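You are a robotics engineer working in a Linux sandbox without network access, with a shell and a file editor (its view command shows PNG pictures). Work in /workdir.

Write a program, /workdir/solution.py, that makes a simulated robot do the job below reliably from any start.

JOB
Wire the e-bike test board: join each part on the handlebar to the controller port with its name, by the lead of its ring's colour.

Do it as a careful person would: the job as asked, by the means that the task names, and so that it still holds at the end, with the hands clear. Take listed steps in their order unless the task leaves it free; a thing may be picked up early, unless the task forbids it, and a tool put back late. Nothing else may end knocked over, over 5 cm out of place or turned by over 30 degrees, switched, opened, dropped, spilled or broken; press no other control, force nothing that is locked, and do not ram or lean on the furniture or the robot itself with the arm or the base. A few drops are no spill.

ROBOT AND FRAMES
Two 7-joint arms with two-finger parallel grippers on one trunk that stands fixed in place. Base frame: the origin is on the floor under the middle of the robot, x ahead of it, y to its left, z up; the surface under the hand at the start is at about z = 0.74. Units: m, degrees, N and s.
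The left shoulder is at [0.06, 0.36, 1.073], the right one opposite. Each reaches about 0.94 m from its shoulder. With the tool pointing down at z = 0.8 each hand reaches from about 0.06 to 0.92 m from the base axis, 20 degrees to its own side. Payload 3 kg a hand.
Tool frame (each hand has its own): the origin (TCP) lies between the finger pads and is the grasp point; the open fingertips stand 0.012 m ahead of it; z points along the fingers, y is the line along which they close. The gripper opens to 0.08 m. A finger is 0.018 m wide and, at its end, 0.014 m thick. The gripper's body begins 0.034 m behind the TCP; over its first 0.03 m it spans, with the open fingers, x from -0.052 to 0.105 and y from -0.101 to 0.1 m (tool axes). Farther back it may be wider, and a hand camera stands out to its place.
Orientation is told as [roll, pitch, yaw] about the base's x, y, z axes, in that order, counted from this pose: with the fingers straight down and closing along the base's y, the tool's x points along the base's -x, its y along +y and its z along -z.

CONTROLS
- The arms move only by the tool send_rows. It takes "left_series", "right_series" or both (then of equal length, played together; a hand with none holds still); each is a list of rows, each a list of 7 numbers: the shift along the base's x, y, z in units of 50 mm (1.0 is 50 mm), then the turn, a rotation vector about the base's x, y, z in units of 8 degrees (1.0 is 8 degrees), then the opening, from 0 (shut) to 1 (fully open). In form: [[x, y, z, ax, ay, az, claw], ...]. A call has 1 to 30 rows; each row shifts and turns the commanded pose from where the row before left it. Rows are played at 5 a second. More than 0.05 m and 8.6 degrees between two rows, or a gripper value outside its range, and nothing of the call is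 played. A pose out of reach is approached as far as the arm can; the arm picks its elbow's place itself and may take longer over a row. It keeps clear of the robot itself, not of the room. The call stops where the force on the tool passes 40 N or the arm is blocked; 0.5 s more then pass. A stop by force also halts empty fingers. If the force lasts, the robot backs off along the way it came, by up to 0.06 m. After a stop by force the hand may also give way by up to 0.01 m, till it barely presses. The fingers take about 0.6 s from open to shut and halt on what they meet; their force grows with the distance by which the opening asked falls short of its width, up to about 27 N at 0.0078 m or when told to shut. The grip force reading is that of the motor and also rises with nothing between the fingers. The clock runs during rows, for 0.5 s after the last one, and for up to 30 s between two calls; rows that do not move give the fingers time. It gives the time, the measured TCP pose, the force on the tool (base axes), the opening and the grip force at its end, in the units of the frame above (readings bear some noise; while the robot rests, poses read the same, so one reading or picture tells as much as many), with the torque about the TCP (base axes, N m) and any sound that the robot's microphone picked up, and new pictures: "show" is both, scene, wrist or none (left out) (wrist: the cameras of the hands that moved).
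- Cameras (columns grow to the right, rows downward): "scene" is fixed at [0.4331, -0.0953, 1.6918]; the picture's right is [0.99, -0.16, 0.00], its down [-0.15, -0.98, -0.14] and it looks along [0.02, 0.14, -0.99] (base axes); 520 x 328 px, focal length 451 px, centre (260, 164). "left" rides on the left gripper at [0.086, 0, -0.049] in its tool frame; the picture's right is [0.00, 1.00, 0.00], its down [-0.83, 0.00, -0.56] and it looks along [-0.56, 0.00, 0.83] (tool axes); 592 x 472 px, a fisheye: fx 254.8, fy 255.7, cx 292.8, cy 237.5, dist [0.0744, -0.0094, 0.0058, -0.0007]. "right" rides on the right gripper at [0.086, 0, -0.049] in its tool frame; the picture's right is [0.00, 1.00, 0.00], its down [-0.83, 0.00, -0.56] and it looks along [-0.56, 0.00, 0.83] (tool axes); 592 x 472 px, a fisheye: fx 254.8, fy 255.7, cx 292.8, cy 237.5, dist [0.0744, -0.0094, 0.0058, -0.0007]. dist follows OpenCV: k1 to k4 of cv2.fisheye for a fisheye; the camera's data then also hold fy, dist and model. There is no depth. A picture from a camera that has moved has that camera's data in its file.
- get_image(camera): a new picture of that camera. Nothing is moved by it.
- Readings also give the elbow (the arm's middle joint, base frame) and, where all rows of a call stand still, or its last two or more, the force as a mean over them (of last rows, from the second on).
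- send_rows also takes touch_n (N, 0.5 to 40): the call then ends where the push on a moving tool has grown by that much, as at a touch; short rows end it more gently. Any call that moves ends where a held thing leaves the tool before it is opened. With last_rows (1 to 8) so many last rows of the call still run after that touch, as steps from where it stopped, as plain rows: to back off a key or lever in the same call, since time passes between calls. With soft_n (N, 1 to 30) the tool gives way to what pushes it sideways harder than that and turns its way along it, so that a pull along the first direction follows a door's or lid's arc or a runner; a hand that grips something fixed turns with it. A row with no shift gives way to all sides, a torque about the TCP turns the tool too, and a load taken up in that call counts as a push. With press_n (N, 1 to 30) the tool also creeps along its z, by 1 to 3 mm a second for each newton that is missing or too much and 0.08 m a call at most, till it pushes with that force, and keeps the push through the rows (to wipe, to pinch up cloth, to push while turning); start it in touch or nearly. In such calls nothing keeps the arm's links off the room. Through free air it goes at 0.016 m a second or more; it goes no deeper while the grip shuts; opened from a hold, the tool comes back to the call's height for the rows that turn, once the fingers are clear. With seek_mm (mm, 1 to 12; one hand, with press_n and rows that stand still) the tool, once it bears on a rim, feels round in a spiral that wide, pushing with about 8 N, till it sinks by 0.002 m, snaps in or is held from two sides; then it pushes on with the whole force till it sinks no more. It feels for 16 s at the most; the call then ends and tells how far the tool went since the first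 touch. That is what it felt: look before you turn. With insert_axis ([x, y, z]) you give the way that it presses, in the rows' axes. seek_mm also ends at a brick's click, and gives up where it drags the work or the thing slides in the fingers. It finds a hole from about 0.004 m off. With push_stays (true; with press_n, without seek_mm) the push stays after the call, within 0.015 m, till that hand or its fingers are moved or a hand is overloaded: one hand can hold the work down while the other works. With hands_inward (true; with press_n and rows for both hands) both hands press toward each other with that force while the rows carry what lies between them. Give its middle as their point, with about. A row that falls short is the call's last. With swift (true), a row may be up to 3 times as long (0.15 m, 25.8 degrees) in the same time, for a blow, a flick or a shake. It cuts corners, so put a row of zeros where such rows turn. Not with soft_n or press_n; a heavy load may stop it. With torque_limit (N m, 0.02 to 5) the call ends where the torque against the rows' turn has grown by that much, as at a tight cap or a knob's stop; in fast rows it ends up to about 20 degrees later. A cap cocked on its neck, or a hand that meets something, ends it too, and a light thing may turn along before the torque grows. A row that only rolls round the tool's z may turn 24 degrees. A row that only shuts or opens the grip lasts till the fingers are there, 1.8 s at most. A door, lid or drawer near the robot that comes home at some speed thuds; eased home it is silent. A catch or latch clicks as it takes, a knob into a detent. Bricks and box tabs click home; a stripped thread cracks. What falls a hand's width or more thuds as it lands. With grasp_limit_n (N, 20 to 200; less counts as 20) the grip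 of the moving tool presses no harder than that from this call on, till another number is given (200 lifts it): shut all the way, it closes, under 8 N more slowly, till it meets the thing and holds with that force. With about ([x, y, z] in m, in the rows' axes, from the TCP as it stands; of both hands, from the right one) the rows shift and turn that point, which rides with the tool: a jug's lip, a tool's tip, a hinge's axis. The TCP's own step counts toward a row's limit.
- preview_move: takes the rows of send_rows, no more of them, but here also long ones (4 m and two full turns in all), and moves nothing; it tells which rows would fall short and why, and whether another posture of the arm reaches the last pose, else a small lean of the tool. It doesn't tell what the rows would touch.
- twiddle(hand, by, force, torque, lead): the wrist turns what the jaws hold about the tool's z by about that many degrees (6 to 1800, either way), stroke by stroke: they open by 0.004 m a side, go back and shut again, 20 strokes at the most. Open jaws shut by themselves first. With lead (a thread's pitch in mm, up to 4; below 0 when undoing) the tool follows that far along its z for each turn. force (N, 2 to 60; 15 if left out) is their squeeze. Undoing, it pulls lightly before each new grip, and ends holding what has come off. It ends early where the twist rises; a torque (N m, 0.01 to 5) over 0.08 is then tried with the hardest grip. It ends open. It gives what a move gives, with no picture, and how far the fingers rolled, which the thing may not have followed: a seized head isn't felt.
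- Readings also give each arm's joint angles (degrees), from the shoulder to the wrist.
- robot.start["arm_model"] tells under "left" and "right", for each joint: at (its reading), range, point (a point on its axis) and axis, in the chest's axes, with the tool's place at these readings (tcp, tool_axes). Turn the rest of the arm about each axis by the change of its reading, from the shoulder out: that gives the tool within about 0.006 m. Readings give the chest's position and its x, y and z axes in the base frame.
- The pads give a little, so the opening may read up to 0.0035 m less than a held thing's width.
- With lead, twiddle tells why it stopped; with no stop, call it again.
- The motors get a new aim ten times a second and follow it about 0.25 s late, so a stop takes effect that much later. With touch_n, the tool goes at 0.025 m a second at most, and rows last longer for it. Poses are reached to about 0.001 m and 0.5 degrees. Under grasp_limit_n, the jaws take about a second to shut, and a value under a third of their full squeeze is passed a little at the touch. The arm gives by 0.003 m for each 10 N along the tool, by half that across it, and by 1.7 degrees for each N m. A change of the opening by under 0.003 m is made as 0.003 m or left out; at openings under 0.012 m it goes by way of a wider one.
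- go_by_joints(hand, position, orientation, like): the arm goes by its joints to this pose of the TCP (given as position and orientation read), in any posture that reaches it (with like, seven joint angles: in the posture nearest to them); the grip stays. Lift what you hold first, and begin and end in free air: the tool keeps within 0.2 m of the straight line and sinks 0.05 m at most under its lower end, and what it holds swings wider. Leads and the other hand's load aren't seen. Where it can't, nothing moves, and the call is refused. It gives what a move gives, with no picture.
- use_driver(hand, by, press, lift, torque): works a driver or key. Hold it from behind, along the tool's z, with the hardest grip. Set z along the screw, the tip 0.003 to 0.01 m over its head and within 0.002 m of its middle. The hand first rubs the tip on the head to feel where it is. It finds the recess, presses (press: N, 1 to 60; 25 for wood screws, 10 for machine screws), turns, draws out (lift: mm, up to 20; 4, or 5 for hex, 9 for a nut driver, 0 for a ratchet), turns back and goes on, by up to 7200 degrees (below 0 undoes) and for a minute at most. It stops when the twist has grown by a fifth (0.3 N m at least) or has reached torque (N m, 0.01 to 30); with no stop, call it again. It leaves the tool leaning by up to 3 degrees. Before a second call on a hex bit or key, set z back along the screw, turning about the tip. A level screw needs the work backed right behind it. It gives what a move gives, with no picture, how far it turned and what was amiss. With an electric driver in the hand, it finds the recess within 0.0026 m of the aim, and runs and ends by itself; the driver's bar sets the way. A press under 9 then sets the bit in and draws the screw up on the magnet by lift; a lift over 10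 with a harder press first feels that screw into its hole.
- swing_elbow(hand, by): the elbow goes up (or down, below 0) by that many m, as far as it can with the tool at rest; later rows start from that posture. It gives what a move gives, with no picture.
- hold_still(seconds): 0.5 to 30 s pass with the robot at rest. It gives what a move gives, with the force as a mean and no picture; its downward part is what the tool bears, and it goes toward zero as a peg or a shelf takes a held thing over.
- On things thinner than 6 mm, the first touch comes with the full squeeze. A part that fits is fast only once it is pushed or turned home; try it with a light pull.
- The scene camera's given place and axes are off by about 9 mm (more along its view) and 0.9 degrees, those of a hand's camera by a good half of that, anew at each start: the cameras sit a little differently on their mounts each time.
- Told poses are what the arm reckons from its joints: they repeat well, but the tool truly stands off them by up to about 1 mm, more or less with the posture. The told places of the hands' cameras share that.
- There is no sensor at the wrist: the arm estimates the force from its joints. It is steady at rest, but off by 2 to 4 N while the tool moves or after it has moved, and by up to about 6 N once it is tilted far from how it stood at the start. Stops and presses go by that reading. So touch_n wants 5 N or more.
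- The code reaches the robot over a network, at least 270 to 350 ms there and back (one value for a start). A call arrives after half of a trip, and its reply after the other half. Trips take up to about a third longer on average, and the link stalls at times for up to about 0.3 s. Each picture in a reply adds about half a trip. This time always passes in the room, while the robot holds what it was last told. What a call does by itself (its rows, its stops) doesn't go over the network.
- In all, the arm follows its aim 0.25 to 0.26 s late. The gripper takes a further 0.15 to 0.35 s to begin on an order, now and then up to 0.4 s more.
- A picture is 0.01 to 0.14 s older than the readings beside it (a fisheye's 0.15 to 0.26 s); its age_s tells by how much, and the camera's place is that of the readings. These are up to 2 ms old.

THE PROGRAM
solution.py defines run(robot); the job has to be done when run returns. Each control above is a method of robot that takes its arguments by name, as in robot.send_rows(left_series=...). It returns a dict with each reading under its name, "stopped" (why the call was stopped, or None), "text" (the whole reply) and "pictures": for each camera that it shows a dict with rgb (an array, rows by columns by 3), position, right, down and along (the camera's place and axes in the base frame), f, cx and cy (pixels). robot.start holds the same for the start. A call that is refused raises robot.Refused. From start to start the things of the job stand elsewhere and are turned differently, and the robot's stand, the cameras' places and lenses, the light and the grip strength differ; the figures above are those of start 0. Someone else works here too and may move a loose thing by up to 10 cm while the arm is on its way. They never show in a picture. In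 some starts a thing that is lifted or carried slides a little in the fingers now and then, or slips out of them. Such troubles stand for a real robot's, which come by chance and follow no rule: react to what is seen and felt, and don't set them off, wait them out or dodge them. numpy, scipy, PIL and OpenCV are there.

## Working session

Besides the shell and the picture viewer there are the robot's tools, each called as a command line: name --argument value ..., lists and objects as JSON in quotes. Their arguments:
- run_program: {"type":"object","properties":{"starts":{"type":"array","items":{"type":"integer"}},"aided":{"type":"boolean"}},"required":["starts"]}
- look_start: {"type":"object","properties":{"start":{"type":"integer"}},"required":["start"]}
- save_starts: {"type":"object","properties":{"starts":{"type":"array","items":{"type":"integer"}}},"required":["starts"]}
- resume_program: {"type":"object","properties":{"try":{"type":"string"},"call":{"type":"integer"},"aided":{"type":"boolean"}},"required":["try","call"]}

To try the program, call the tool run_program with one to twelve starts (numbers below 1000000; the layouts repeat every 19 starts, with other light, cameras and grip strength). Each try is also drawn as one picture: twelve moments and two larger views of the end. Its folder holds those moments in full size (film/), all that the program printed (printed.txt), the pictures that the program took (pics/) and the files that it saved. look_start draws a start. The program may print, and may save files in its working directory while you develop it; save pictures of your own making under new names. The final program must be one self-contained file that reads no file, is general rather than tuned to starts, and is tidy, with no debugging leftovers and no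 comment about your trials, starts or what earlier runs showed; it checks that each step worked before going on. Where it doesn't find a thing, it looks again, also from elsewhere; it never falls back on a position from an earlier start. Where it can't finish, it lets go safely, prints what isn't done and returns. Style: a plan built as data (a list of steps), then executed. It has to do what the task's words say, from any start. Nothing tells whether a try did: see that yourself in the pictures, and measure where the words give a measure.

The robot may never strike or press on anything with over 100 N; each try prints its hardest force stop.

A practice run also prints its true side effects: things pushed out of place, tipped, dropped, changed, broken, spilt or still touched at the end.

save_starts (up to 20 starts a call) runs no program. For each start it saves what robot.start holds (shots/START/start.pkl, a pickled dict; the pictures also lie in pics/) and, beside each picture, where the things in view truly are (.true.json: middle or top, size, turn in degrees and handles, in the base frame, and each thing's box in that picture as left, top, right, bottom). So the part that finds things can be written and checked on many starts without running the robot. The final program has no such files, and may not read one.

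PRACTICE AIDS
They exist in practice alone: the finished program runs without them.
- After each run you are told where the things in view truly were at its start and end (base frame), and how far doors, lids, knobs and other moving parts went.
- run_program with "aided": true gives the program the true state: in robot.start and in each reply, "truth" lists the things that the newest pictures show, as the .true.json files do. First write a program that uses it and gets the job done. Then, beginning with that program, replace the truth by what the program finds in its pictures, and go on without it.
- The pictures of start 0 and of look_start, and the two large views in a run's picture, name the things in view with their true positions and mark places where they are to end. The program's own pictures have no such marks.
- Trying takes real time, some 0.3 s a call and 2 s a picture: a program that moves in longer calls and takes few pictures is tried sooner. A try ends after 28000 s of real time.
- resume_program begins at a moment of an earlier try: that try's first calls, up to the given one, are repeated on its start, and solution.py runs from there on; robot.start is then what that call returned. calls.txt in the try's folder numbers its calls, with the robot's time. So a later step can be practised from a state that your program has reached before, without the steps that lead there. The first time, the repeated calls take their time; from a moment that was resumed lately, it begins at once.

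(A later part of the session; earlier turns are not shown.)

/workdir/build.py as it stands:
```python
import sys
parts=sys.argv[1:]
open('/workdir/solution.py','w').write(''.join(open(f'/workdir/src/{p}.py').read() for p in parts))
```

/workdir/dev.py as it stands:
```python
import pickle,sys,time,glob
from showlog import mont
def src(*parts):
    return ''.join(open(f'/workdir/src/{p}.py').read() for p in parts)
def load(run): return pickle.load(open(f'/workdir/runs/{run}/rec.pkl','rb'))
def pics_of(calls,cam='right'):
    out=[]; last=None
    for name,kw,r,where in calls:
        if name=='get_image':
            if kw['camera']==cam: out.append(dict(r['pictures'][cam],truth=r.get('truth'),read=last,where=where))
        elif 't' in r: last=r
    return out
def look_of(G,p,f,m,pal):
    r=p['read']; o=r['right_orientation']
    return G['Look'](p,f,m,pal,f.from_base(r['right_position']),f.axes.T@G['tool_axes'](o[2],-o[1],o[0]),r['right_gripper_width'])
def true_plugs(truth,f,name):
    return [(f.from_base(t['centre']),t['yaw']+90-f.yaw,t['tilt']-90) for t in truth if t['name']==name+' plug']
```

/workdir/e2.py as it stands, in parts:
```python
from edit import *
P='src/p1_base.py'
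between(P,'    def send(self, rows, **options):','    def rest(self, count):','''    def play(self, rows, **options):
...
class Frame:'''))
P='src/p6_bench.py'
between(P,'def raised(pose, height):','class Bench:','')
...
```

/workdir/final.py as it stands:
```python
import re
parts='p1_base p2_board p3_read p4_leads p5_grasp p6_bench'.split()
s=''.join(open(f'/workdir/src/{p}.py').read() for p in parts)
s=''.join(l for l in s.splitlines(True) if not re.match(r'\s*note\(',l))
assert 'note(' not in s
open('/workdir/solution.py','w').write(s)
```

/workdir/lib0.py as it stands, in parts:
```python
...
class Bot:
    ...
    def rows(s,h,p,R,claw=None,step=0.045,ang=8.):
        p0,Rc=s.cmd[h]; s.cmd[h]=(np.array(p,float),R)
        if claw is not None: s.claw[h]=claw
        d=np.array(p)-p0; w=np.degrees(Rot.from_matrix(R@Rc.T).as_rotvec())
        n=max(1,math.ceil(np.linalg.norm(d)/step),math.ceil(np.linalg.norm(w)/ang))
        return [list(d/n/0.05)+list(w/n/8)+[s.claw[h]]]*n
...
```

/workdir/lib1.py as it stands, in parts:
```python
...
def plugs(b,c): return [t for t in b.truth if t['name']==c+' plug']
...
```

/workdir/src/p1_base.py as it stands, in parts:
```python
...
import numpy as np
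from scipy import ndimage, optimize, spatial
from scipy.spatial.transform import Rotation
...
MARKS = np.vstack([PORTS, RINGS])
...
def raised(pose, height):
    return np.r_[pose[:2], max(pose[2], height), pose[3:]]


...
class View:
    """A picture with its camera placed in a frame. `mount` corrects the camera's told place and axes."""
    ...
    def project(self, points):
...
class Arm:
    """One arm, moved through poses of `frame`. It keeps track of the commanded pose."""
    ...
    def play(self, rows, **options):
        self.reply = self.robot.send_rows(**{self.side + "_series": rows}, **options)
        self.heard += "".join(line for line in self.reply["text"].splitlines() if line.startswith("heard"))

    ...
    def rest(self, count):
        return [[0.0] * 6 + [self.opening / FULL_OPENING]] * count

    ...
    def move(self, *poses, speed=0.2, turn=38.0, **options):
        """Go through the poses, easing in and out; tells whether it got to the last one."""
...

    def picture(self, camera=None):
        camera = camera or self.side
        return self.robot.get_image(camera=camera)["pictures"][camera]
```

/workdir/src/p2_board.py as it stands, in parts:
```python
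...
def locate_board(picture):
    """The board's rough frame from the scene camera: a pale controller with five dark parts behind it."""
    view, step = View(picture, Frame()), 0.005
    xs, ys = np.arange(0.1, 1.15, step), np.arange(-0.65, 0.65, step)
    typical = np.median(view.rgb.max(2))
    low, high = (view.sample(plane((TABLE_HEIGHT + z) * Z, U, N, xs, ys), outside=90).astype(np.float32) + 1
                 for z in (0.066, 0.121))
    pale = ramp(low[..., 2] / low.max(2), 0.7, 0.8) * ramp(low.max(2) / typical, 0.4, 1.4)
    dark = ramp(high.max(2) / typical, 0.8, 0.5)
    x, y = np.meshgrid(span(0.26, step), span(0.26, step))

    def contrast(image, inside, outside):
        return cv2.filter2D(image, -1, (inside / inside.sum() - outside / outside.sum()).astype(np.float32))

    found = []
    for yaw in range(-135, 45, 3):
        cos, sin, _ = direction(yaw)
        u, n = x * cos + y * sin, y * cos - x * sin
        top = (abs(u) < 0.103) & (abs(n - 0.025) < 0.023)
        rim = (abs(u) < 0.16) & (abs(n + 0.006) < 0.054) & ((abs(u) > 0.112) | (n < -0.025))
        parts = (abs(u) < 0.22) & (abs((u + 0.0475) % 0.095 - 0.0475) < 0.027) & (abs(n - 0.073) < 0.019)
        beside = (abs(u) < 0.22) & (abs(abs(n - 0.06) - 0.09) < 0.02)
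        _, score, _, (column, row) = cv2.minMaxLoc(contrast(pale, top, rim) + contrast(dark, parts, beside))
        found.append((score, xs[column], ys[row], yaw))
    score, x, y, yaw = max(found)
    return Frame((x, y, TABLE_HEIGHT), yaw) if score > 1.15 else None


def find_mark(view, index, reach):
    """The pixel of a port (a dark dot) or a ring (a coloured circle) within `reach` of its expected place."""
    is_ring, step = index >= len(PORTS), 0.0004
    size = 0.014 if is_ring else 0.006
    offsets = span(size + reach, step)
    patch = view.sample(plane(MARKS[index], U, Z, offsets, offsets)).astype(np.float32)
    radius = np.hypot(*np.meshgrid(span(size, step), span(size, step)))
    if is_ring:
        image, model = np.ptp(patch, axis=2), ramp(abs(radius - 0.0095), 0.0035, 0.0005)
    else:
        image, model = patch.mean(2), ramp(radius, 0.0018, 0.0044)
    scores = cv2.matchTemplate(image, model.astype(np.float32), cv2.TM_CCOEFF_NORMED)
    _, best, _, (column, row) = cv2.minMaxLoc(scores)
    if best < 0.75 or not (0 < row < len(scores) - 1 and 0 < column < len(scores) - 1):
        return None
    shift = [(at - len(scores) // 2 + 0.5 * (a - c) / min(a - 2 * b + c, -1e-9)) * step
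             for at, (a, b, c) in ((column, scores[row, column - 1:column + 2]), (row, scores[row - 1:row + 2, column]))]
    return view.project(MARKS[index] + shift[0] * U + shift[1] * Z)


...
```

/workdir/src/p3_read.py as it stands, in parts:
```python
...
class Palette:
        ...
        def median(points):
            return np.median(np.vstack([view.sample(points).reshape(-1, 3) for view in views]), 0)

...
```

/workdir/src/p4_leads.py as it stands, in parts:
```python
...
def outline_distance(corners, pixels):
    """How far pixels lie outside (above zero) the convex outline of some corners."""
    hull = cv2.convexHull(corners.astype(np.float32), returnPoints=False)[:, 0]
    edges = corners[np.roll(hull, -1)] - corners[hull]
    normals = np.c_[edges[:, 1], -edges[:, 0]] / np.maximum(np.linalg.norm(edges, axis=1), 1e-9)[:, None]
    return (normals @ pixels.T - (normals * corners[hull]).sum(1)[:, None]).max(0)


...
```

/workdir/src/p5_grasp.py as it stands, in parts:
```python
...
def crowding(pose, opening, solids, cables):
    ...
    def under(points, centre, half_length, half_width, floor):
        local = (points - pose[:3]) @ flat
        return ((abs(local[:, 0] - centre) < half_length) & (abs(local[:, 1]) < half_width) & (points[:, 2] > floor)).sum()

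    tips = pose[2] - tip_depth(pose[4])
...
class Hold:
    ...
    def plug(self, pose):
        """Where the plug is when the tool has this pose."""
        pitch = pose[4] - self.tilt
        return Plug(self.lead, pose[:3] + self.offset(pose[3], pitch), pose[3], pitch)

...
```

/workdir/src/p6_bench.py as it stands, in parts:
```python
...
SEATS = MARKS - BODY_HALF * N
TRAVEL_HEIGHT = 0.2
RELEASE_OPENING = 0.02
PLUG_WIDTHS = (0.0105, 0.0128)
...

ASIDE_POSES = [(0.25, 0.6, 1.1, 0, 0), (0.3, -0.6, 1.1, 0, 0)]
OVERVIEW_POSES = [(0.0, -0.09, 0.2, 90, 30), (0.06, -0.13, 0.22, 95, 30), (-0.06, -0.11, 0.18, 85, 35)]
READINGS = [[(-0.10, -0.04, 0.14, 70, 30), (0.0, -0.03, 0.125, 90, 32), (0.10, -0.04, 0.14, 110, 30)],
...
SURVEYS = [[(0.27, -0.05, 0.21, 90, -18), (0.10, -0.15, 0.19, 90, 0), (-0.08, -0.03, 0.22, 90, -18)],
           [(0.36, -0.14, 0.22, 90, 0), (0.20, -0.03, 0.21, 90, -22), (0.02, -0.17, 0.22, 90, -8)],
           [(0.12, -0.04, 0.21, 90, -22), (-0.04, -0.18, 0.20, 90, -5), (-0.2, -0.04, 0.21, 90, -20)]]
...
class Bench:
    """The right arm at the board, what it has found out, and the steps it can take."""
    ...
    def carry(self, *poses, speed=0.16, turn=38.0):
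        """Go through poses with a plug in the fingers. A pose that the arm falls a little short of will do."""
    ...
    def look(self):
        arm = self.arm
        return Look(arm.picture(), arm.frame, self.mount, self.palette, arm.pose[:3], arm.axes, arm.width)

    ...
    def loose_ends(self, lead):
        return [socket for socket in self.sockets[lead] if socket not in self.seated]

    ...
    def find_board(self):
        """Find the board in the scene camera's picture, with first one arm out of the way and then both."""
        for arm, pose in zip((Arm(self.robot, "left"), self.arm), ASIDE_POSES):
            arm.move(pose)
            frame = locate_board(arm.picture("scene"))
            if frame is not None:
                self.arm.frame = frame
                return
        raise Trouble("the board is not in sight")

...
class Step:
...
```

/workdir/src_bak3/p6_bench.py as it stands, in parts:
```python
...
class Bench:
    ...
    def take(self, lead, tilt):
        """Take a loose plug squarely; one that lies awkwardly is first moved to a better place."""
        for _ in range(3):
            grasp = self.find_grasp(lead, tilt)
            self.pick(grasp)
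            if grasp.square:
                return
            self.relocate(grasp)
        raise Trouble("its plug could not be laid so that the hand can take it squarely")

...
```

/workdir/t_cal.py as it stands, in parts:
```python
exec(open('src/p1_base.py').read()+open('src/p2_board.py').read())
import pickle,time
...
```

run_program --starts '[218,1,3,5,7,11]' --aided true

```text
start 218: the program ran to its end; ended at 15 s after 7 calls; force stops 0; side effects: none; picture: runs/054_start218/film.png
truly, at the start (base frame, m): orange lead middle [0.591, -0.058, 0.743]; orange plug middle [0.488, 0.087, 0.747], turned 33.0 degrees; orange plug middle [0.696, -0.201, 0.746], turned -144.0 degrees; yellow lead middle [0.53, 0.035, 0.743]; yellow plug middle [0.41, 0.165, 0.746], turned 42.0 degrees; yellow plug middle [0.651, -0.095, 0.746], turned -137.0 degrees; green lead middle [0.471, -0.098, 0.743]; green plug middle [0.34, 0.022, 0.746], turned 47.0 degrees; green plug middle [0.601, -0.219, 0.746], turned -133.0 degrees; blue lead middle [0.494, -0.044, 0.743]; blue plug middle [0.371, 0.084, 0.746], turned 44.0 degrees; blue plug middle [0.618, -0.172, 0.746], turned -136.0 degrees; red lead middle [0.511, -0.012, 0.743]; red plug middle [0.387, 0.116, 0.746], turned 44.0 degrees; red plug middle [0.635, -0.139, 0.746], turned -136.0 degrees
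truly, at the end (base frame, m): orange lead middle [0.591, -0.058, 0.743]; orange plug middle [0.488, 0.087, 0.747], turned 33.0 degrees; orange plug middle [0.696, -0.201, 0.746], turned -144.0 degrees; yellow lead middle [0.53, 0.035, 0.743]; yellow plug middle [0.41, 0.165, 0.746], turned 42.0 degrees; yellow plug middle [0.651, -0.095, 0.746], turned -137.0 degrees; green lead middle [0.471, -0.098, 0.743]; green plug middle [0.34, 0.022, 0.746], turned 47.0 degrees; green plug middle [0.601, -0.219, 0.746], turned -133.0 degrees; blue lead middle [0.494, -0.044, 0.743]; blue plug middle [0.371, 0.084, 0.746], turned 44.0 degrees; blue plug middle [0.618, -0.172, 0.746], turned -136.0 degrees; red lead middle [0.511, -0.012, 0.743]; red plug middle [0.387, 0.116, 0.746], turned 44.0 degrees; red plug middle [0.635, -0.139, 0.746], turned -136.0 degrees
[0.575, 0.06] (True, (10, 3.0)) (True, None)
real s 22 cpu 2 sim 14.6

start 1: the program ran to its end; ended at 16 s after 7 calls; force stops 0; side effects: none; picture: runs/054_start1/film.png
truly, at the start (base frame, m): orange lead middle [0.447, -0.027, 0.743]; orange plug middle [0.321, 0.098, 0.746], turned 45.0 degrees; orange plug middle [0.573, -0.153, 0.746], turned -135.0 degrees; yellow lead middle [0.494, 0.065, 0.743]; yellow plug middle [0.368, 0.19, 0.746], turned 45.0 degrees; yellow plug middle [0.62, -0.06, 0.746], turned -135.0 degrees; green lead middle [0.477, -0.109, 0.743]; green plug middle [0.345, 0.01, 0.746], turned 48.0 degrees; green plug middle [0.608, -0.229, 0.746], turned -132.0 degrees; blue lead middle [0.44, 0.023, 0.743]; blue plug middle [0.314, 0.148, 0.746], turned 45.0 degrees; blue plug middle [0.566, -0.103, 0.746], turned -135.0 degrees; red lead middle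 [0.507, 0.0, 0.743]; red plug middle [0.38, 0.125, 0.746], turned 45.0 degrees; red plug middle [0.633, -0.124, 0.746], turned -135.0 degrees
truly, at the end (base frame, m): orange lead middle [0.447, -0.027, 0.743]; orange plug middle [0.321, 0.098, 0.746], turned 45.0 degrees; orange plug middle [0.573, -0.153, 0.746], turned -135.0 degrees; yellow lead middle [0.494, 0.065, 0.743]; yellow plug middle [0.368, 0.19, 0.746], turned 45.0 degrees; yellow plug middle [0.62, -0.06, 0.746], turned -135.0 degrees; green lead middle [0.477, -0.109, 0.743]; green plug middle [0.345, 0.01, 0.746], turned 48.0 degrees; green plug middle [0.608, -0.229, 0.746], turned -132.0 degrees; blue lead middle [0.44, 0.023, 0.743]; blue plug middle [0.314, 0.148, 0.746], turned 45.0 degrees; blue plug middle [0.566, -0.103, 0.746], turned -135.0 degrees; red lead middle [0.507, 0.0, 0.743]; red plug middle [0.38, 0.125, 0.746], turned 45.0 degrees; red plug middle [0.633, -0.124, 0.746], turned -135.0 degrees
[0.53, 0.09] (True, (15, 0.0)) (True, (10, 0.0))
real s 22 cpu 2 sim 15.0

start 3: the program ran to its end; ended at 16 s after 7 calls; force stops 0; side effects: none; picture: runs/054_start3/film.png
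truly, at the start (base frame, m): orange lead middle [0.577, -0.081, 0.743]; orange plug middle [0.448, 0.042, 0.746], turned 46.0 degrees; orange plug middle [0.705, -0.204, 0.746], turned -134.0 degrees; yellow lead middle [0.633, 0.019, 0.743]; yellow plug middle [0.511, 0.149, 0.746], turned 43.0 degrees; yellow plug middle [0.755, -0.11, 0.746], turned -137.0 degrees; green lead middle [0.509, -0.049, 0.743]; green plug middle [0.381, 0.074, 0.746], turned 46.0 degrees; green plug middle [0.637, -0.172, 0.746], turned -134.0 degrees; blue lead middle [0.53, -0.009, 0.743]; blue plug middle [0.406, 0.119, 0.746], turned 44.0 degrees; blue plug middle [0.654, -0.137, 0.746], turned -136.0 degrees; red lead middle [0.68, -0.077, 0.743]; red plug middle [0.586, 0.074, 0.747], turned 34.0 degrees; red plug middle [0.776, -0.228, 0.746], turned -146.0 degrees
truly, at the end (base frame, m): orange lead middle [0.577, -0.081, 0.743]; orange plug middle [0.448, 0.042, 0.746], turned 46.0 degrees; orange plug middle [0.705, -0.204, 0.746], turned -134.0 degrees; yellow lead middle [0.633, 0.019, 0.743]; yellow plug middle [0.511, 0.149, 0.746], turned 43.0 degrees; yellow plug middle [0.755, -0.11, 0.746], turned -137.0 degrees; green lead middle [0.509, -0.049, 0.743]; green plug middle [0.381, 0.074, 0.746], turned 46.0 degrees; green plug middle [0.637, -0.172, 0.746], turned -134.0 degrees; blue lead middle [0.53, -0.009, 0.743]; blue plug middle [0.406, 0.119, 0.746], turned 44.0 degrees; blue plug middle [0.654, -0.137, 0.746], turned -136.0 degrees; red lead middle [0.68, -0.077, 0.743]; red plug middle [0.586, 0.074, 0.747], turned 34.0 degrees; red plug middle [0.776, -0.228, 0.746], turned -146.0 degrees
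[0.635, 0.06] (True, (16, 0.0)) (True, (10, -3.0))
real s 23 cpu 2 sim 15.6

start 5: the program ran to its end; ended at 15 s after 7 calls; force stops 0; side effects: none; picture: runs/054_start5/film.png
truly, at the start (base frame, m): orange lead middle [0.521, -0.075, 0.744]; orange plug middle [0.375, 0.024, 0.746], turned 48.0 degrees; orange plug middle [0.674, -0.165, 0.746], turned -122.0 degrees; yellow lead middle [0.546, 0.006, 0.744]; yellow plug middle [0.397, 0.102, 0.746], turned 68.0 degrees; yellow plug middle [0.679, -0.112, 0.746], turned -133.0 degrees; green lead middle [0.397, -0.021, 0.743]; green plug middle [0.273, 0.106, 0.746], turned 44.0 degrees; green plug middle [0.521, -0.148, 0.746], turned -136.0 degrees; blue lead middle [0.466, -0.012, 0.743]; blue plug middle [0.334, 0.107, 0.747], turned 51.0 degrees; blue plug middle [0.587, -0.142, 0.747], turned -138.0 degrees; red lead middle [0.489, 0.05, 0.743]; red plug middle [0.382, 0.192, 0.746], turned 39.0 degrees; red plug middle [0.597, -0.091, 0.746], turned -143.0 degrees
truly, at the end (base frame, m): orange lead middle [0.521, -0.075, 0.744]; orange plug middle [0.375, 0.024, 0.746], turned 48.0 degrees; orange plug middle [0.674, -0.165, 0.746], turned -122.0 degrees; yellow lead middle [0.546, 0.006, 0.744]; yellow plug middle [0.397, 0.102, 0.746], turned 68.0 degrees; yellow plug middle [0.679, -0.112, 0.746], turned -133.0 degrees; green lead middle [0.397, -0.021, 0.743]; green plug middle [0.273, 0.106, 0.746], turned 44.0 degrees; green plug middle [0.521, -0.148, 0.746], turned -136.0 degrees; blue lead middle [0.466, -0.012, 0.743]; blue plug middle [0.334, 0.107, 0.747], turned 51.0 degrees; blue plug middle [0.587, -0.142, 0.747], turned -138.0 degrees; red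 lead middle [0.489, 0.05, 0.743]; red plug middle [0.382, 0.192, 0.746], turned 39.0 degrees; red plug middle [0.597, -0.091, 0.746], turned -143.0 degrees
[0.545, 0.095] (True, (16, 0.0)) (True, (16, 0.0))
real s 24 cpu 2 sim 14.7

start 7: the program ran to its end; ended at 15 s after 7 calls; force stops 0; side effects: none; picture: runs/054_start7/film.png
truly, at the start (base frame, m): orange lead middle [0.732, -0.111, 0.743]; orange plug middle [0.578, -0.022, 0.746], turned 57.0 degrees; orange plug middle [0.887, -0.197, 0.746], turned -120.0 degrees; yellow lead middle [0.66, 0.032, 0.743]; yellow plug middle [0.538, 0.161, 0.746], turned 44.0 degrees; yellow plug middle [0.784, -0.095, 0.746], turned -135.0 degrees; green lead middle [0.633, -0.108, 0.743]; green plug middle [0.5, 0.011, 0.746], turned 48.0 degrees; green plug middle [0.764, -0.227, 0.746], turned -132.0 degrees; blue lead middle [0.595, -0.017, 0.745]; blue plug middle [0.464, 0.103, 0.746], turned 48.0 degrees; blue plug middle [0.719, -0.144, 0.747], turned -137.0 degrees; red lead middle [0.718, -0.006, 0.743]; red plug middle [0.592, 0.119, 0.746], turned 46.0 degrees; red plug middle [0.843, -0.134, 0.746], turned -135.0 degrees
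truly, at the end (base frame, m): orange lead middle [0.732, -0.111, 0.743]; orange plug middle [0.578, -0.022, 0.746], turned 57.0 degrees; orange plug middle [0.887, -0.197, 0.746], turned -120.0 degrees; yellow lead middle [0.66, 0.032, 0.743]; yellow plug middle [0.538, 0.161, 0.746], turned 44.0 degrees; yellow plug middle [0.784, -0.095, 0.746], turned -135.0 degrees; green lead middle [0.633, -0.108, 0.743]; green plug middle [0.5, 0.011, 0.746], turned 48.0 degrees; green plug middle [0.764, -0.227, 0.746], turned -132.0 degrees; blue lead middle [0.595, -0.017, 0.745]; blue plug middle [0.464, 0.103, 0.746], turned 48.0 degrees; blue plug middle [0.719, -0.144, 0.747], turned -137.0 degrees; red lead middle [0.718, -0.006, 0.743]; red plug middle [0.592, 0.119, 0.746], turned 46.0 degrees; red plug middle [0.843, -0.134, 0.746], turned -135.0 degrees
[0.73, 0.045] (True, (22, 0.0)) (True, (27, 0.0))
real s 22 cpu 2 sim 14.7

start 11: the program ran to its end; ended at 16 s after 7 calls; force stops 0; side effects: none; picture: runs/054_start11/film.png
truly, at the start (base frame, m): orange lead middle [0.551, -0.101, 0.743]; orange plug middle [0.412, 0.01, 0.746], turned 51.0 degrees; orange plug middle [0.69, -0.212, 0.746], turned -129.0 degrees; yellow lead middle [0.541, 0.04, 0.743]; yellow plug middle [0.417, 0.168, 0.746], turned 44.0 degrees; yellow plug middle [0.664, -0.087, 0.746], turned -136.0 degrees; green lead middle [0.449, -0.073, 0.743]; green plug middle [0.33, 0.059, 0.746], turned 42.0 degrees; green plug middle [0.567, -0.206, 0.746], turned -138.0 degrees; blue lead middle [0.489, -0.032, 0.744]; blue plug middle [0.364, 0.093, 0.746], turned 45.0 degrees; blue plug middle [0.615, -0.158, 0.747], turned -135.0 degrees; red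 lead middle [0.596, -0.073, 0.743]; red plug middle [0.454, 0.035, 0.746], turned 53.0 degrees; red plug middle [0.738, -0.18, 0.746], turned -127.0 degrees
truly, at the end (base frame, m): orange lead middle [0.551, -0.101, 0.743]; orange plug middle [0.412, 0.01, 0.746], turned 51.0 degrees; orange plug middle [0.69, -0.212, 0.746], turned -129.0 degrees; yellow lead middle [0.541, 0.04, 0.743]; yellow plug middle [0.417, 0.168, 0.746], turned 44.0 degrees; yellow plug middle [0.664, -0.087, 0.746], turned -136.0 degrees; green lead middle [0.449, -0.073, 0.743]; green plug middle [0.33, 0.059, 0.746], turned 42.0 degrees; green plug middle [0.567, -0.206, 0.746], turned -138.0 degrees; blue lead middle [0.489, -0.032, 0.744]; blue plug middle [0.364, 0.093, 0.746], turned 45.0 degrees; blue plug middle [0.615, -0.158, 0.747], turned -135.0 degrees; red lead middle [0.596, -0.073, 0.743]; red plug middle [0.454, 0.035, 0.746], turned 53.0 degrees; red plug middle [0.738, -0.18, 0.746], turned -127.0 degrees
[0.575, 0.065] (True, (20, 3.0)) (True, (21, 0.0))
real s 23 cpu 2 sim 14.8
```

```bash
cd /workdir; python - <<'E'
s=open('src/p6_bench.py').read()
s=s.replace('''ASIDE_POSES = [(0.25, 0.6, 1.1, 0, 0), (0.3, -0.6, 1.1, 0, 0)]
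''','''BOARD_SEARCH = [("left", (0.25, 0.6, 1.1, 0, 0), "scene"), ("right", (0.3, -0.6, 1.1, 0, 0), "scene"),
                ("right", (0.52, -0.05, 1.15, 45, -15), "right")]
''')
s=s.replace('''        """Find the board in the scene camera's picture, with first one arm out of the way and then both."""
        for arm, pose in zip((Arm(self.robot, "left"), self.arm), ASIDE_POSES):
            arm.move(pose)
            frame = locate_board(arm.picture("scene"))
''','''        """Find the board with the scene camera as one arm after the other makes way, or else with the hand's."""
        arms = {"left": Arm(self.robot, "left"), "right": self.arm}
        for side, pose, camera in BOARD_SEARCH:
            arms[side].move(pose)
            frame = locate_board(self.arm.picture(camera))
''')
open('src/p6_bench.py','w').write(s)
s=open('src/p2_board.py').read()
s=s.replace("The board's rough frame from the scene camera: a pale","The board's rough frame from a picture taken from above: a pale")
open('src/p2_board.py','w').write(s)
s=open('src/p1_base.py').read()
s=s.replace('''    def picture(self, camera=None):
        camera = camera or self.side
        return''','''    def picture(self, camera=None):
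        camera = camera or self.side
        return''')
open('src/p1_base.py','w').write(s)
E
for f in src/p[1-6]*.py; do awk -v f=$f 'length>120{print f":"NR": "$0}' $f; done
python final.py; python - <<'E'
import ast,re,collections
s=open('/workdir/solution.py').read(); t=ast.parse(s)
names=collections.Counter(re.findall(r'[A-Za-z_][A-Za-z_0-9]*',s))
print([n for n,c in names.items() if c==1 and any(isinstance(x,(ast.FunctionDef,ast.ClassDef)) and x.name==n or isinstance(x,ast.Name) and x.id==n and isinstance(x.ctx,ast.Store) or isinstance(x,ast.Attribute) and x.attr==n and isinstance(x.ctx,ast.Store) for x in ast.walk(t))])
for f in ast.walk(t):
    if isinstance(f,ast.FunctionDef):
        st={x.id for x in ast.walk(f) if isinstance(x,ast.Name) and isinstance(x.ctx,ast.Store)}|{a.arg for a in f.args.args}
        ld={x.id for x in ast.walk(f) if isinstance(x,ast.Name) and isinstance(x.ctx,ast.Load)}
        if st-ld-{'_','self'}: print(f.name,st-ld-{'_'})
print([m for m in ('itertools','math','dataclass','field','ndimage','optimize','spatial','Rotation') if len(re.findall(r'\b'+m+r'[.(\n]',s.split('U, N, Z')[1]))==0])
E
```

```text
src/p1_base.py:205:         self.play(self.rest(round(seconds / self.ROW_TIME)), press_n=force, insert_axis=(self.frame.axes @ along).tolist(),
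src/p2_board.py:49:              for at, (a, b, c) in ((column, scores[row, column - 1:column + 2]), (row, scores[row - 1:row + 2, column]))]
src/p2_board.py:67:         return np.vstack([View(picture, board, x[4:]).project(points) - pixels for picture, points, pixels in sightings])
src/p4_leads.py:101:         body, boot, cable = (0.5 - 0.5 * np.tanh(outline_distance(self.look.project(part), self.pixels) / (2 * self.softness))
src/p5_grasp.py:95:         return ((abs(local[:, 0] - centre) < half_length) & (abs(local[:, 1]) < half_width) & (points[:, 2] > floor)).sum()
src/p6_bench.py:177:                     self.scene.fixtures.append((MARKS[socket] - (0.007, 0.04, 0.007), MARKS[socket] + (0.007, 0, 0.007)))
src/p6_bench.py:196:             if grasp and (len(self.scene.plugs[lead]) == len(self.loose_ends(lead)) or grasp.cost < 5 or poses is SURVEYS[-1]):
src/p6_bench.py:284:         """Take a loose plug squarely and deep; one that lies awkwardly or by a cable is first moved to a better place."""
src/p6_bench.py:315:         self.carry((u, -0.08, 0.49, min(self.arm.pose[3], 150), 50), (0.27, -0.09, 0.49, 40, 50), raised(end, 0.39), end,
src/p6_bench.py:327:         self.carry((u - 0.11, -0.06, 0.34, 120, 45), (u - 0.22, -0.065, 0.27, 140, 30), (u - 0.31, -0.065, 0.18, 140, 20),
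src/p6_bench.py:520:     return steps + [Step(Bench.press_home, (ring, lead), lead) for ring, lead in rings if steps or ring not in bench.pressed]
[]
['spatial']
```

```bash
cd /workdir; python - <<'E'
def sub(f,a,b):
    s=open(f'src/{f}.py').read(); assert s.count(a)==1,(f,a); open(f'src/{f}.py','w').write(s.replace(a,b))
sub('p1_base','from scipy import ndimage, optimize, spatial','from scipy import ndimage, optimize')
sub('p1_base','''        self.play(self.rest(round(seconds / self.ROW_TIME)), press_n=force, insert_axis=(self.frame.axes @ along).tolist(),
                  **options)
''','''        rows = self.rest(round(seconds / self.ROW_TIME))
        self.play(rows, press_n=force, insert_axis=(self.frame.axes @ along).tolist(), **options)
''')
sub('p2_board','''    shift = [(at - len(scores) // 2 + 0.5 * (a - c) / min(a - 2 * b + c, -1e-9)) * step
             for at, (a, b, c) in ((column, scores[row, column - 1:column + 2]), (row, scores[row - 1:row + 2, column]))]
''','''    peaks = (column, scores[row, column - 1:column + 2]), (row, scores[row - 1:row + 2, column])
    shift = [(at - len(scores) // 2 + 0.5 * (a - c) / min(a - 2 * b + c, -1e-9)) * step for at, (a, b, c) in peaks]
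''')
sub('p2_board','''        return np.vstack([View(picture, board, x[4:]).project(points) - pixels for picture, points, pixels in sightings])
''','''        return np.vstack([View(picture, board, x[4:]).project(points) - pixels
                          for picture, points, pixels in sightings])
''')
sub('p4_leads','''        body, boot, cable = (0.5 - 0.5 * np.tanh(outline_distance(self.look.project(part), self.pixels) / (2 * self.softness))
                             for part in (plug.body(), plug.boot(), plug.cable()))
''','''        outlines = (self.look.project(part) for part in (plug.body(), plug.boot(), plug.cable()))
        body, boot, cable = (0.5 - 0.5 * np.tanh(outline_distance(outline, self.pixels) / (2 * self.softness))
                             for outline in outlines)
''')
sub('p5_grasp','''        local = (points - pose[:3]) @ flat
        return ((abs(local[:, 0] - centre) < half_length) & (abs(local[:, 1]) < half_width) & (points[:, 2] > floor)).sum()
''','''        x, y, _ = ((points - pose[:3]) @ flat).T
        return ((abs(x - centre) < half_length) & (abs(y) < half_width) & (points[:, 2] > floor)).sum()
''')
sub('p6_bench','''                    self.scene.fixtures.append((MARKS[socket] - (0.007, 0.04, 0.007), MARKS[socket] + (0.007, 0, 0.007)))
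''','''                    self.scene.fixtures.append(tuple(MARKS[socket] + SEATED_PLUG_BOX))
''')
sub('p6_bench','''TRAVEL_HEIGHT = 0.2
''','''SEATED_PLUG_BOX = np.array([(-0.007, -0.04, -0.007), (0.007, 0.0, 0.007)])
TRAVEL_HEIGHT = 0.2
''')
sub('p6_bench','''            if grasp and (len(self.scene.plugs[lead]) == len(self.loose_ends(lead)) or grasp.cost < 5 or poses is SURVEYS[-1]):
''','''            all_seen = len(self.scene.plugs[lead]) == len(self.loose_ends(lead))
            if grasp and (all_seen or grasp.cost < 5 or poses is SURVEYS[-1]):
''')
sub('p6_bench','''one that lies awkwardly or by a cable is first moved to a better place."""''','''one that lies awkwardly is first moved to a better place."""''')
sub('p6_bench','''        self.carry((u, -0.08, 0.49, min(self.arm.pose[3], 150), 50), (0.27, -0.09, 0.49, 40, 50), raised(end, 0.39), end,
                   speed=0.12)
''','''        self.carry((u, -0.08, 0.49, min(self.arm.pose[3], 150), 50), (0.27, -0.09, 0.49, 40, 50),
                   raised(end, 0.39), end, speed=0.12)
''')
sub('p6_bench','''        self.carry((u - 0.11, -0.06, 0.34, 120, 45), (u - 0.22, -0.065, 0.27, 140, 30), (u - 0.31, -0.065, 0.18, 140, 20),
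                   (min(u - 0.33, column - 0.048), -0.065, 0.15, 140, 20), speed=0.11)
''','''        self.carry((u - 0.11, -0.06, 0.34, 120, 45), (u - 0.22, -0.065, 0.27, 140, 30),
                   (u - 0.31, -0.065, 0.18, 140, 20), (min(u - 0.33, column - 0.048), -0.065, 0.15, 140, 20),
                   speed=0.11)
''')
sub('p6_bench','''    return steps + [Step(Bench.press_home, (ring, lead), lead) for ring, lead in rings if steps or ring not in bench.pressed]
''','''    rings = [(ring, lead) for ring, lead in rings if steps or ring not in bench.pressed]
    return steps + [Step(Bench.press_home, (ring, lead), lead) for ring, lead in rings]
''')
E
grep -n 'spatial\.' src/p[1-6]*.py | grep -v import
cat > src/x_fault.py <<'E'


_plain_run = run
class _Faulty:
    """dev only: brightens the right camera and/or opens the fingers now and then while a plug is carried"""
    def __init__(s, robot):
        s._r = robot; s.start = robot.start; s.Refused = robot.Refused
        s.rng = np.random.default_rng(int(abs(robot.start['right_position'][0]) * 1e4)); s.left = DROPS
        s.gain = max(1.0, GAIN / np.median(robot.start['pictures']['right']['rgb'][94:377, 148:444, 1]))
    def __getattr__(s, name): return getattr(s._r, name)
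    def get_image(s, camera):
        r = s._r.get_image(camera=camera)
        if camera == 'right':
            p = r['pictures']['right']; p['rgb'] = (p['rgb'] * s.gain).clip(0, 255).astype(np.uint8)
        return r
    def send_rows(s, **kw):
        import inspect
        where = [fr.function for fr in inspect.stack(0)[1:8]]; rows = kw.get('right_series')
        if rows and 'carry' in where and rows[0][6] == 0 and len(rows) > 3 and s.left and s.rng.random() < 0.05:
            s.left -= 1; k = s.rng.integers(1, len(rows) - 1)
            s._r.send_rows(right_series=rows[:k]); r = s._r.send_rows(right_series=[[0] * 6 + [0.25]] * 5)
            print('DROP', where[where.index('carry') + 1], 't', round(r['t']), round(r['right_position'][2] - 0.74, 2))
            r = s._r.send_rows(right_series=[[0] * 6 + [0.0]] * 4); r['stopped'] = 'the held thing left the tool'
            return r
        return s._r.send_rows(**kw)
def run(robot): _plain_run(_Faulty(robot))
E
printf '\nGAIN, DROPS = 235, 0\n' > src/x_cfg.py; python build.py p1_base p2_board p3_read p4_leads p5_grasp p6_bench x_cfg x_fault dev_rec; python -c "import solution"; awk 'length>120' src/p[1-6]*.py | wc -l
```

```text
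0
```

run_program --starts '[218,300,303,307]' --aided true

```text
start 218: the program ran to its end; ended at 795 s after 358 calls; force stops 0; side effects: none; picture: runs/055_start218/film.png
truly, at the start (base frame, m): orange lead middle [0.591, -0.058, 0.743]; orange plug middle [0.488, 0.087, 0.747], turned 33.0 degrees; orange plug middle [0.696, -0.201, 0.746], turned -144.0 degrees; yellow lead middle [0.53, 0.035, 0.743]; yellow plug middle [0.41, 0.165, 0.746], turned 42.0 degrees; yellow plug middle [0.651, -0.095, 0.746], turned -137.0 degrees; green lead middle [0.471, -0.098, 0.743]; green plug middle [0.34, 0.022, 0.746], turned 47.0 degrees; green plug middle [0.601, -0.219, 0.746], turned -133.0 degrees; blue lead middle [0.494, -0.044, 0.743]; blue plug middle [0.371, 0.084, 0.746], turned 44.0 degrees; blue plug middle [0.618, -0.172, 0.746], turned -136.0 degrees; red lead middle [0.511, -0.012, 0.743]; red plug middle [0.387, 0.116, 0.746], turned 44.0 degrees; red plug middle [0.635, -0.139, 0.746], turned -136.0 degrees
truly, at the end (base frame, m): orange lead middle [0.438, 0.086, 0.803]; orange plug middle [0.465, 0.218, 0.835], turned -46.0 degrees; orange plug middle [0.534, 0.075, 0.78], turned -45.0 degrees; yellow lead middle [0.47, 0.05, 0.8]; yellow plug middle [0.532, 0.15, 0.836], turned -43.0 degrees; yellow plug middle [0.506, 0.103, 0.78], turned -45.0 degrees; green lead middle [0.583, -0.038, 0.796]; green plug middle [0.599, 0.083, 0.835], turned -45.0 degrees; green plug middle [0.619, -0.01, 0.78], turned -45.0 degrees; blue lead middle [0.56, -0.039, 0.786]; blue plug middle [0.667, 0.016, 0.835], turned -45.0 degrees; blue plug middle [0.563, 0.046, 0.78], turned -45.0 degrees; red lead middle [0.605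, -0.082, 0.795]; red plug middle [0.734, -0.051, 0.835], turned -45.0 degrees; red plug middle [0.591, 0.018, 0.78], turned -45.0 degrees
All five leads are wired.
real s 1157 cpu 64 sim 794.6

start 300: the program ran to its end; ended at 969 s after 417 calls; force stops 0; side effects: none; picture: runs/055_start300/film.png
truly, at the start (base frame, m): orange lead middle [0.529, -0.148, 0.744]; orange plug middle [0.418, -0.01, 0.746], turned 38.0 degrees; orange plug middle [0.648, -0.28, 0.746], turned -138.0 degrees; yellow lead middle [0.563, 0.007, 0.743]; yellow plug middle [0.432, 0.126, 0.746], turned 45.0 degrees; yellow plug middle [0.681, -0.122, 0.747], turned -145.0 degrees; green lead middle [0.464, -0.073, 0.743]; green plug middle [0.328, 0.039, 0.746], turned 45.0 degrees; green plug middle [0.606, -0.178, 0.746], turned -130.0 degrees; blue lead middle [0.556, -0.116, 0.743]; blue plug middle [0.438, 0.017, 0.746], turned 42.0 degrees; blue plug middle [0.675, -0.248, 0.746], turned -139.0 degrees; red lead middle [0.656, -0.083, 0.743]; red plug middle [0.538, 0.048, 0.747], turned 36.0 degrees; red plug middle [0.782, -0.208, 0.746], turned -135.0 degrees
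truly, at the end (base frame, m): orange lead middle [0.474, 0.051, 0.8]; orange plug middle [0.5, 0.182, 0.835], turned -45.0 degrees; orange plug middle [0.57, 0.039, 0.78], turned -45.0 degrees; yellow lead middle [0.505, 0.014, 0.799]; yellow plug middle [0.568, 0.115, 0.835], turned -45.0 degrees; yellow plug middle [0.541, 0.068, 0.78], turned -45.0 degrees; green lead middle [0.595, -0.062, 0.78]; green plug middle [0.635, 0.048, 0.835], turned -45.0 degrees; green plug middle [0.654, -0.045, 0.78], turned -45.0 degrees; blue lead middle [0.604, -0.072, 0.776]; blue plug middle [0.702, -0.019, 0.835], turned -45.0 degrees; blue plug middle [0.598, 0.011, 0.78], turned -45.0 degrees; red lead middle [0.642, -0.12, 0.797]; red plug middle [0.769, -0.087, 0.835], turned -45.0 degrees; red plug middle [0.626, -0.017, 0.78], turned -45.0 degrees
Setback with the yellow lead (take): its plug could not be laid so that the hand can take it squarely.
All five leads are wired.
real s 1375 cpu 83 sim 968.7

start 303: the program ran to its end; ended at 1387 s after 613 calls; force stops 0; side effects: none; picture: runs/055_start303/film.png
truly, at the start (base frame, m): orange lead middle [0.544, -0.14, 0.743]; orange plug middle [0.42, -0.013, 0.746], turned 44.0 degrees; orange plug middle [0.669, -0.267, 0.746], turned -136.0 degrees; yellow lead middle [0.62, -0.066, 0.743]; yellow plug middle [0.494, 0.06, 0.746], turned 42.0 degrees; yellow plug middle [0.745, -0.191, 0.746], turned -135.0 degrees; green lead middle [0.467, -0.099, 0.743]; green plug middle [0.34, 0.026, 0.746], turned 45.0 degrees; green plug middle [0.593, -0.224, 0.746], turned -135.0 degrees; blue lead middle [0.508, -0.06, 0.743]; blue plug middle [0.384, 0.066, 0.746], turned 45.0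 degrees; blue plug middle [0.633, -0.187, 0.746], turned -135.0 degrees; red lead middle [0.577, 0.0, 0.743]; red plug middle [0.449, 0.123, 0.746], turned 46.0 degrees; red plug middle [0.704, -0.124, 0.746], turned -134.0 degrees
truly, at the end (base frame, m): orange lead middle [0.481, 0.047, 0.811]; orange plug middle [0.5, 0.182, 0.835], turned -45.0 degrees; orange plug middle [0.57, 0.039, 0.78], turned -45.0 degrees; yellow lead middle [0.653, -0.164, 0.743]; yellow plug middle [0.546, -0.022, 0.747], turned 36.0 degrees; yellow plug middle [0.77, -0.298, 0.746], turned -136.0 degrees; green lead middle [0.604, -0.072, 0.8]; green plug middle [0.635, 0.048, 0.835], turned -45.0 degrees; green plug middle [0.654, -0.045, 0.78], turned -45.0 degrees; blue lead middle [0.592, -0.075, 0.794]; blue plug middle [0.702, -0.019, 0.835], turned -46.0 degrees; blue plug middle [0.598, 0.011, 0.78], turned -45.0 degrees; red lead middle [0.646, -0.114, 0.78]; red plug middle [0.626, -0.017, 0.78], turned -45.0 degrees; red plug middle [0.769, -0.087, 0.835], turned -45.0 degrees
Setback with the yellow lead (take): its plug could not be laid so that the hand can take it squarely.
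Setback with the yellow lead (take): its plug could not be laid so that the hand can take it squarely.
Setback with the yellow lead (take): its plug could not be laid so that the hand can take it squarely.
Setback with the yellow lead (take): its plug could not be laid so that the hand can take it squarely.
Setback with the yellow lead (take): its plug could not be laid so that the hand can take it squarely.
Setback with the yellow lead (take): its plug could not be laid so that the hand can take it squarely.
Not done: the leads yellow.
real s 1831 cpu 133 sim 1387.0

start 307: the program ran to its end; ended at 1352 s after 537 calls; force stops 0; side effects: none; picture: runs/055_start307/film.png
truly, at the start (base frame, m): orange lead middle [0.577, -0.081, 0.743]; orange plug middle [0.448, 0.042, 0.746], turned 46.0 degrees; orange plug middle [0.705, -0.204, 0.746], turned -134.0 degrees; yellow lead middle [0.633, 0.019, 0.743]; yellow plug middle [0.511, 0.149, 0.746], turned 43.0 degrees; yellow plug middle [0.755, -0.11, 0.746], turned -137.0 degrees; green lead middle [0.509, -0.049, 0.743]; green plug middle [0.381, 0.074, 0.746], turned 46.0 degrees; green plug middle [0.637, -0.172, 0.746], turned -134.0 degrees; blue lead middle [0.53, -0.009, 0.743]; blue plug middle [0.406, 0.119, 0.746], turned 44.0 degrees; blue plug middle [0.654, -0.137, 0.746], turned -136.0 degrees; red lead middle [0.68, -0.077, 0.743]; red plug middle [0.586, 0.074, 0.747], turned 34.0 degrees; red plug middle [0.776, -0.228, 0.746], turned -146.0 degrees
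truly, at the end (base frame, m): orange lead middle [0.515, 0.085, 0.799]; orange plug middle [0.536, 0.218, 0.835], turned -45.0 degrees; orange plug middle [0.605, 0.075, 0.78], turned -45.0 degrees; yellow lead middle [0.543, 0.049, 0.797]; yellow plug middle [0.603, 0.15, 0.835], turned -45.0 degrees; yellow plug middle [0.577, 0.103, 0.78], turned -45.0 degrees; green lead middle [0.629, -0.027, 0.78]; green plug middle [0.67, 0.083, 0.835], turned -45.0 degrees; green plug middle [0.69, -0.01, 0.78], turned -45.0 degrees; blue lead middle [0.599, -0.115, 0.743]; blue plug middle [0.476, 0.01, 0.746], turned 36.0 degrees; blue plug middle [0.743, -0.219, 0.747], turned -123.0 degrees; red lead middle [0.677, -0.084, 0.797]; red plug middle [0.805, -0.051, 0.835], turned -45.0 degrees; red plug middle [0.662, 0.018, 0.78], turned -44.0 degrees
Setback with the blue lead (plug_in): the plug has shifted too far in the fingers.
Setback with the blue lead (plug_in): the plug has shifted too far in the fingers.
Setback with the blue lead (plug_in): the plug has shifted too far in the fingers.
Setback with the blue lead (plug_in): the plug has shifted too far in the fingers.
Setback with the blue lead (plug_in): the plug has shifted too far in the fingers.
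Setback with the blue lead (plug_in): the plug has shifted too far in the fingers.
Not done: the leads blue.
real s 2069 cpu 117 sim 1352.3
```

```bash
cd /workdir; python tl.py 055_start303 | grep -A7 'yellow' | cut -c1-230 | head -34; echo; python tl.py 055_start307 | grep -A5 'blue' | grep 'hold\|hover' | cut -c1-200; echo;  python tl.py 055_start300 | grep -A7 'yellow' | cut -c1-230 | head -20
```

```text
#249 t584 take (1, 20.0) yellow
  #258 sv 02000  found (-109,-56,6,-179,0)0.81 (246,-52,6,1,0)0.66 true (-110,-56,7,-179,0) (246,-52,7,-0,0)
  #260 hover pinch (251,-52,13,1,0) o18 c1.7 fit (246,-53,6,-0,-0)0.89 true (246,-52,7,-0,0)
  #275 sv 02000  found (-51,-65,6,169,0)0.89 (300,-110,6,-1,0)0.74 true (-52,-65,7,169,0) (300,-111,6,-1,0)
  #277 hover pinch (300,-110,18,-1,0) o18 c1.9 fit (300,-111,6,-1,-0)0.95 true (300,-111,6,-1,0)
  #292 sv 02000  found (6,-75,7,175,7)0.74 (359,-102,6,-1,0)0.65 true (5,-75,7,174,0) (360,-101,6,-1,0)
  #294 hover pinch (359,-102,18,-1,0) o18 c1.7 fit (359,-102,6,-2,-0)0.94 true (360,-101,6,-1,0)
  #310 sv 02000  
#310 t714 take (1, 20.0) yellow
  #312 hover pinch (361,-152,18,-4,0) o18 c1.8 fit (361,-152,6,-3,-0)0.95 true (361,-152,6,-3,0)
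  #327 sv 02000  found (360,-110,6,2,0)0.69 (11,-75,6,163,0)0.76 true (10,-75,7,163,0) (360,-110,6,1,0)
  #329 hover pinch (365,-110,18,2,0) o18 c2.1 fit (360,-111,6,1,-0)0.94 true (360,-110,6,1,0)
  #345 sv 02000  found (321,-150,6,-0,0)0.73 (-19,-66,6,153,0)0.76 true (-20,-66,7,155,0) (321,-151,7,-1,0)
  #347 hover pinch (321,-150,18,-0,0) o18 c2.1 fit (321,-151,6,-1,-0)0.89 true (321,-151,7,-1,0)
  #363 sv 02000  
#363 t831 take (1, 20.0) yellow
  #365 hover pinch (360,-109,18,-1,0) o18 c2.1 fit (360,-109,6,-1,-0)0.93 true (360,-109,6,-1,0)
  #380 sv 02000  found (319,-150,6,-1,0)0.71 (-23,-65,6,159,0)0.73 true (-24,-65,7,160,0) (320,-151,6,-1,0)
  #382 hover pinch (319,-150,18,-1,0) o18 c1.7 fit (320,-151,6,-2,-0)0.94 true (320,-151,6,-1,0)
  #397 sv 02000  found (8,-76,6,171,0)0.74 (360,-109,6,-1,0)0.69 true (7,-76,7,172,0) (360,-109,6,-0,0)
  #399 hover pinch (360,-109,18,-1,0) o18 c1.9 fit (360,-109,6,-1,-0)0.94 true (360,-109,6,-0,0)
  #415 sv 02000  
#415 t947 take (1, 20.0) yellow
  #417 hover pinch (320,-150,18,-1,0) o18 c2.1 fit (320,-150,6,-1,-0)0.93 true (321,-150,6,-1,0)
  #432 sv 02000  found (7,-76,6,172,0)0.74 (359,-109,6,-1,0)0.68 true (5,-76,7,172,0) (360,-110,6,-1,0)
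  #434 hover pinch (364,-109,18,-1,0) o18 c2.1 fit (360,-110,6,-1,-0)0.93 true (360,-110,6,-1,0)
  #449 sv 02000  found (-24,-66,6,161,0)0.73 (318,-150,6,-2,0)0.74 true (-25,-66,7,161,0) (319,-150,6,-2,0)
  #451 hover pinch (318,-150,18,-2,0) o18 c1.9 fit (319,-150,6,-2,-0)0.94 true (319,-150,6,-2,0)
  #467 sv 02000  
#467 t1063 take (1, 20.0) yellow
  #469 hover pinch (358,-110,18,-1,0) o18 c1.7 fit (358,-111,6,-0,-0)0.94 true (358,-111,6,-1,0)
  #484 sv 02000  found (-24,-66,6,160,0)0.76 (318,-151,6,-0,0)0.75 true (-25,-66,7,159,0) (318,-151,6,-1,0)
  #486 hover pinch (323,-151,18,-0,0) o18 c2.3 fit (318,-151,6,-1,-0)0.93 true (318,-151,6,-1,0)
  #501 sv 02000  found (6,-77,6,172,0)0.76 (358,-110,6,-1,0)0.70 true (5,-77,7,172,0) (358,-111,6,-1,0)

  #129 hover sq (138,-129,16,-1,20) o22 c0.2 fit (143,-130,6,-1,-0)0.84 true (143,-130,7,-1,0)
  #141 hold (5.1,8.1,p0) seen (4.4,p24) true (-0.6,3.3,8.1) p0
  #164 hover sq (229,-125,16,12,20) o22 c0.2 fit (234,-125,6,12,-1)0.87 true (234,-125,7,11,0)
  #176 hold (6.3,9.3,p0) seen (5.5,p26) true (-0.1,4.6,9.5) p1
  #199 hover sq (225,-129,16,13,20) o22 c0.0 fit (230,-128,6,13,-1)0.87 true (230,-128,7,12,0)
  #211 hold (7.0,8.9,p0) seen (5.4,p25) true (0.2,5.2,9.2) p0
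  #322 hover sq (229,-130,16,7,20) o22 c1.0 fit (234,-130,6,6,-1)0.84 true (234,-130,7,7,0)
  #339 hover sq (274,-149,16,-1,20) o22 c0.0 fit (279,-149,6,-1,-1)0.85 true (280,-149,6,-1,0)
  #429 hover sq (254,-125,16,12,20) o22 c0.0 fit (260,-124,6,12,-1)0.86 true (259,-125,7,12,0)
  #441 hold (5.7,9.5,p-0) seen (5.2,p26) true (-0.1,4.2,9.6) p0
  #464 hover sq (258,-124,16,11,20) o22 c0.0 fit (264,-123,6,11,-1)0.85 true (264,-123,7,11,0)
  #476 hold (6.0,9.9,p0) seen (5.6,p26) true (0.1,5.4,10.4) p0

#174 t414 take (1, 20.0) yellow
  #183 sv 01002  found (152,-49,8,-15,9)0.76 true (-199,-51,5,180,0) (152,-50,6,-10,-2)
  #185 hover pinch (152,-52,20,-15,0) o24 c3.1 fit (152,-50,8,-10,8)0.74 true (152,-50,6,-10,-2)
  #200 sv 02002  found (302,-109,6,-3,0)0.70 (-50,-60,6,178,0)0.77 true (-50,-62,5,178,0) (302,-110,5,-4,0)
  #202 hover sq (298,-108,16,-3,20) o22 c0.1 fit (303,-110,6,-4,-0)0.92 true (302,-110,5,-4,0)
  #214 hold (3.3,9.1,p0) seen (8.9,p2) true (0.4,2.8,10.1) p2
  t5.6  #217 seek 0 end-want (0.1,0.3,0.4) SNAP 2s
#221 t531 take (1, 28.0) yellow
  #229 sv 01002  found (179,-147,6,8,0)0.82 true (178,-147,6,9,0)
  #231 hover pinch (174,-147,18,8,0) o18 c3.5 fit (179,-147,6,9,-0)0.94 true (178,-147,6,9,0)
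  #246 sv 01002  found (172,-111,6,16,0)0.81 true (171,-112,6,15,-2)
  #248 hover pinch (172,-111,18,16,0) o18 c1.7 fit (173,-112,6,16,-1)0.92 true (171,-112,6,15,-2)
  #263 sv 01002  found (147,-162,7,15,7)0.80 true (147,-163,6,15,0)
  #265 hover pinch (147,-162,19,15,0) o18 c1.9 fit (148,-163,7,15,6)0.88 true (147,-163,6,15,0)
    #270 t644 play/send (171,-112,20,10,-7,0) F(-0,-2,1) w11.4  the force on the tool changed by as much as  
--
#281 t661 take (1, 28.0) yellow
  #283 hover pinch (171,-113,18,19,0) o18 c1.7 fit (171,-113,6,19,-1)0.93 true (170,-114,6,19,-1)
  #298 sv 01002  found (148,-161,6,14,0)0.80 true (148,-162,6,14,0)
  #300 hover sq (142,-163,16,14,28) o22 c0.3 fit (149,-162,6,14,-0)0.91 true (148,-162,6,14,0)
```

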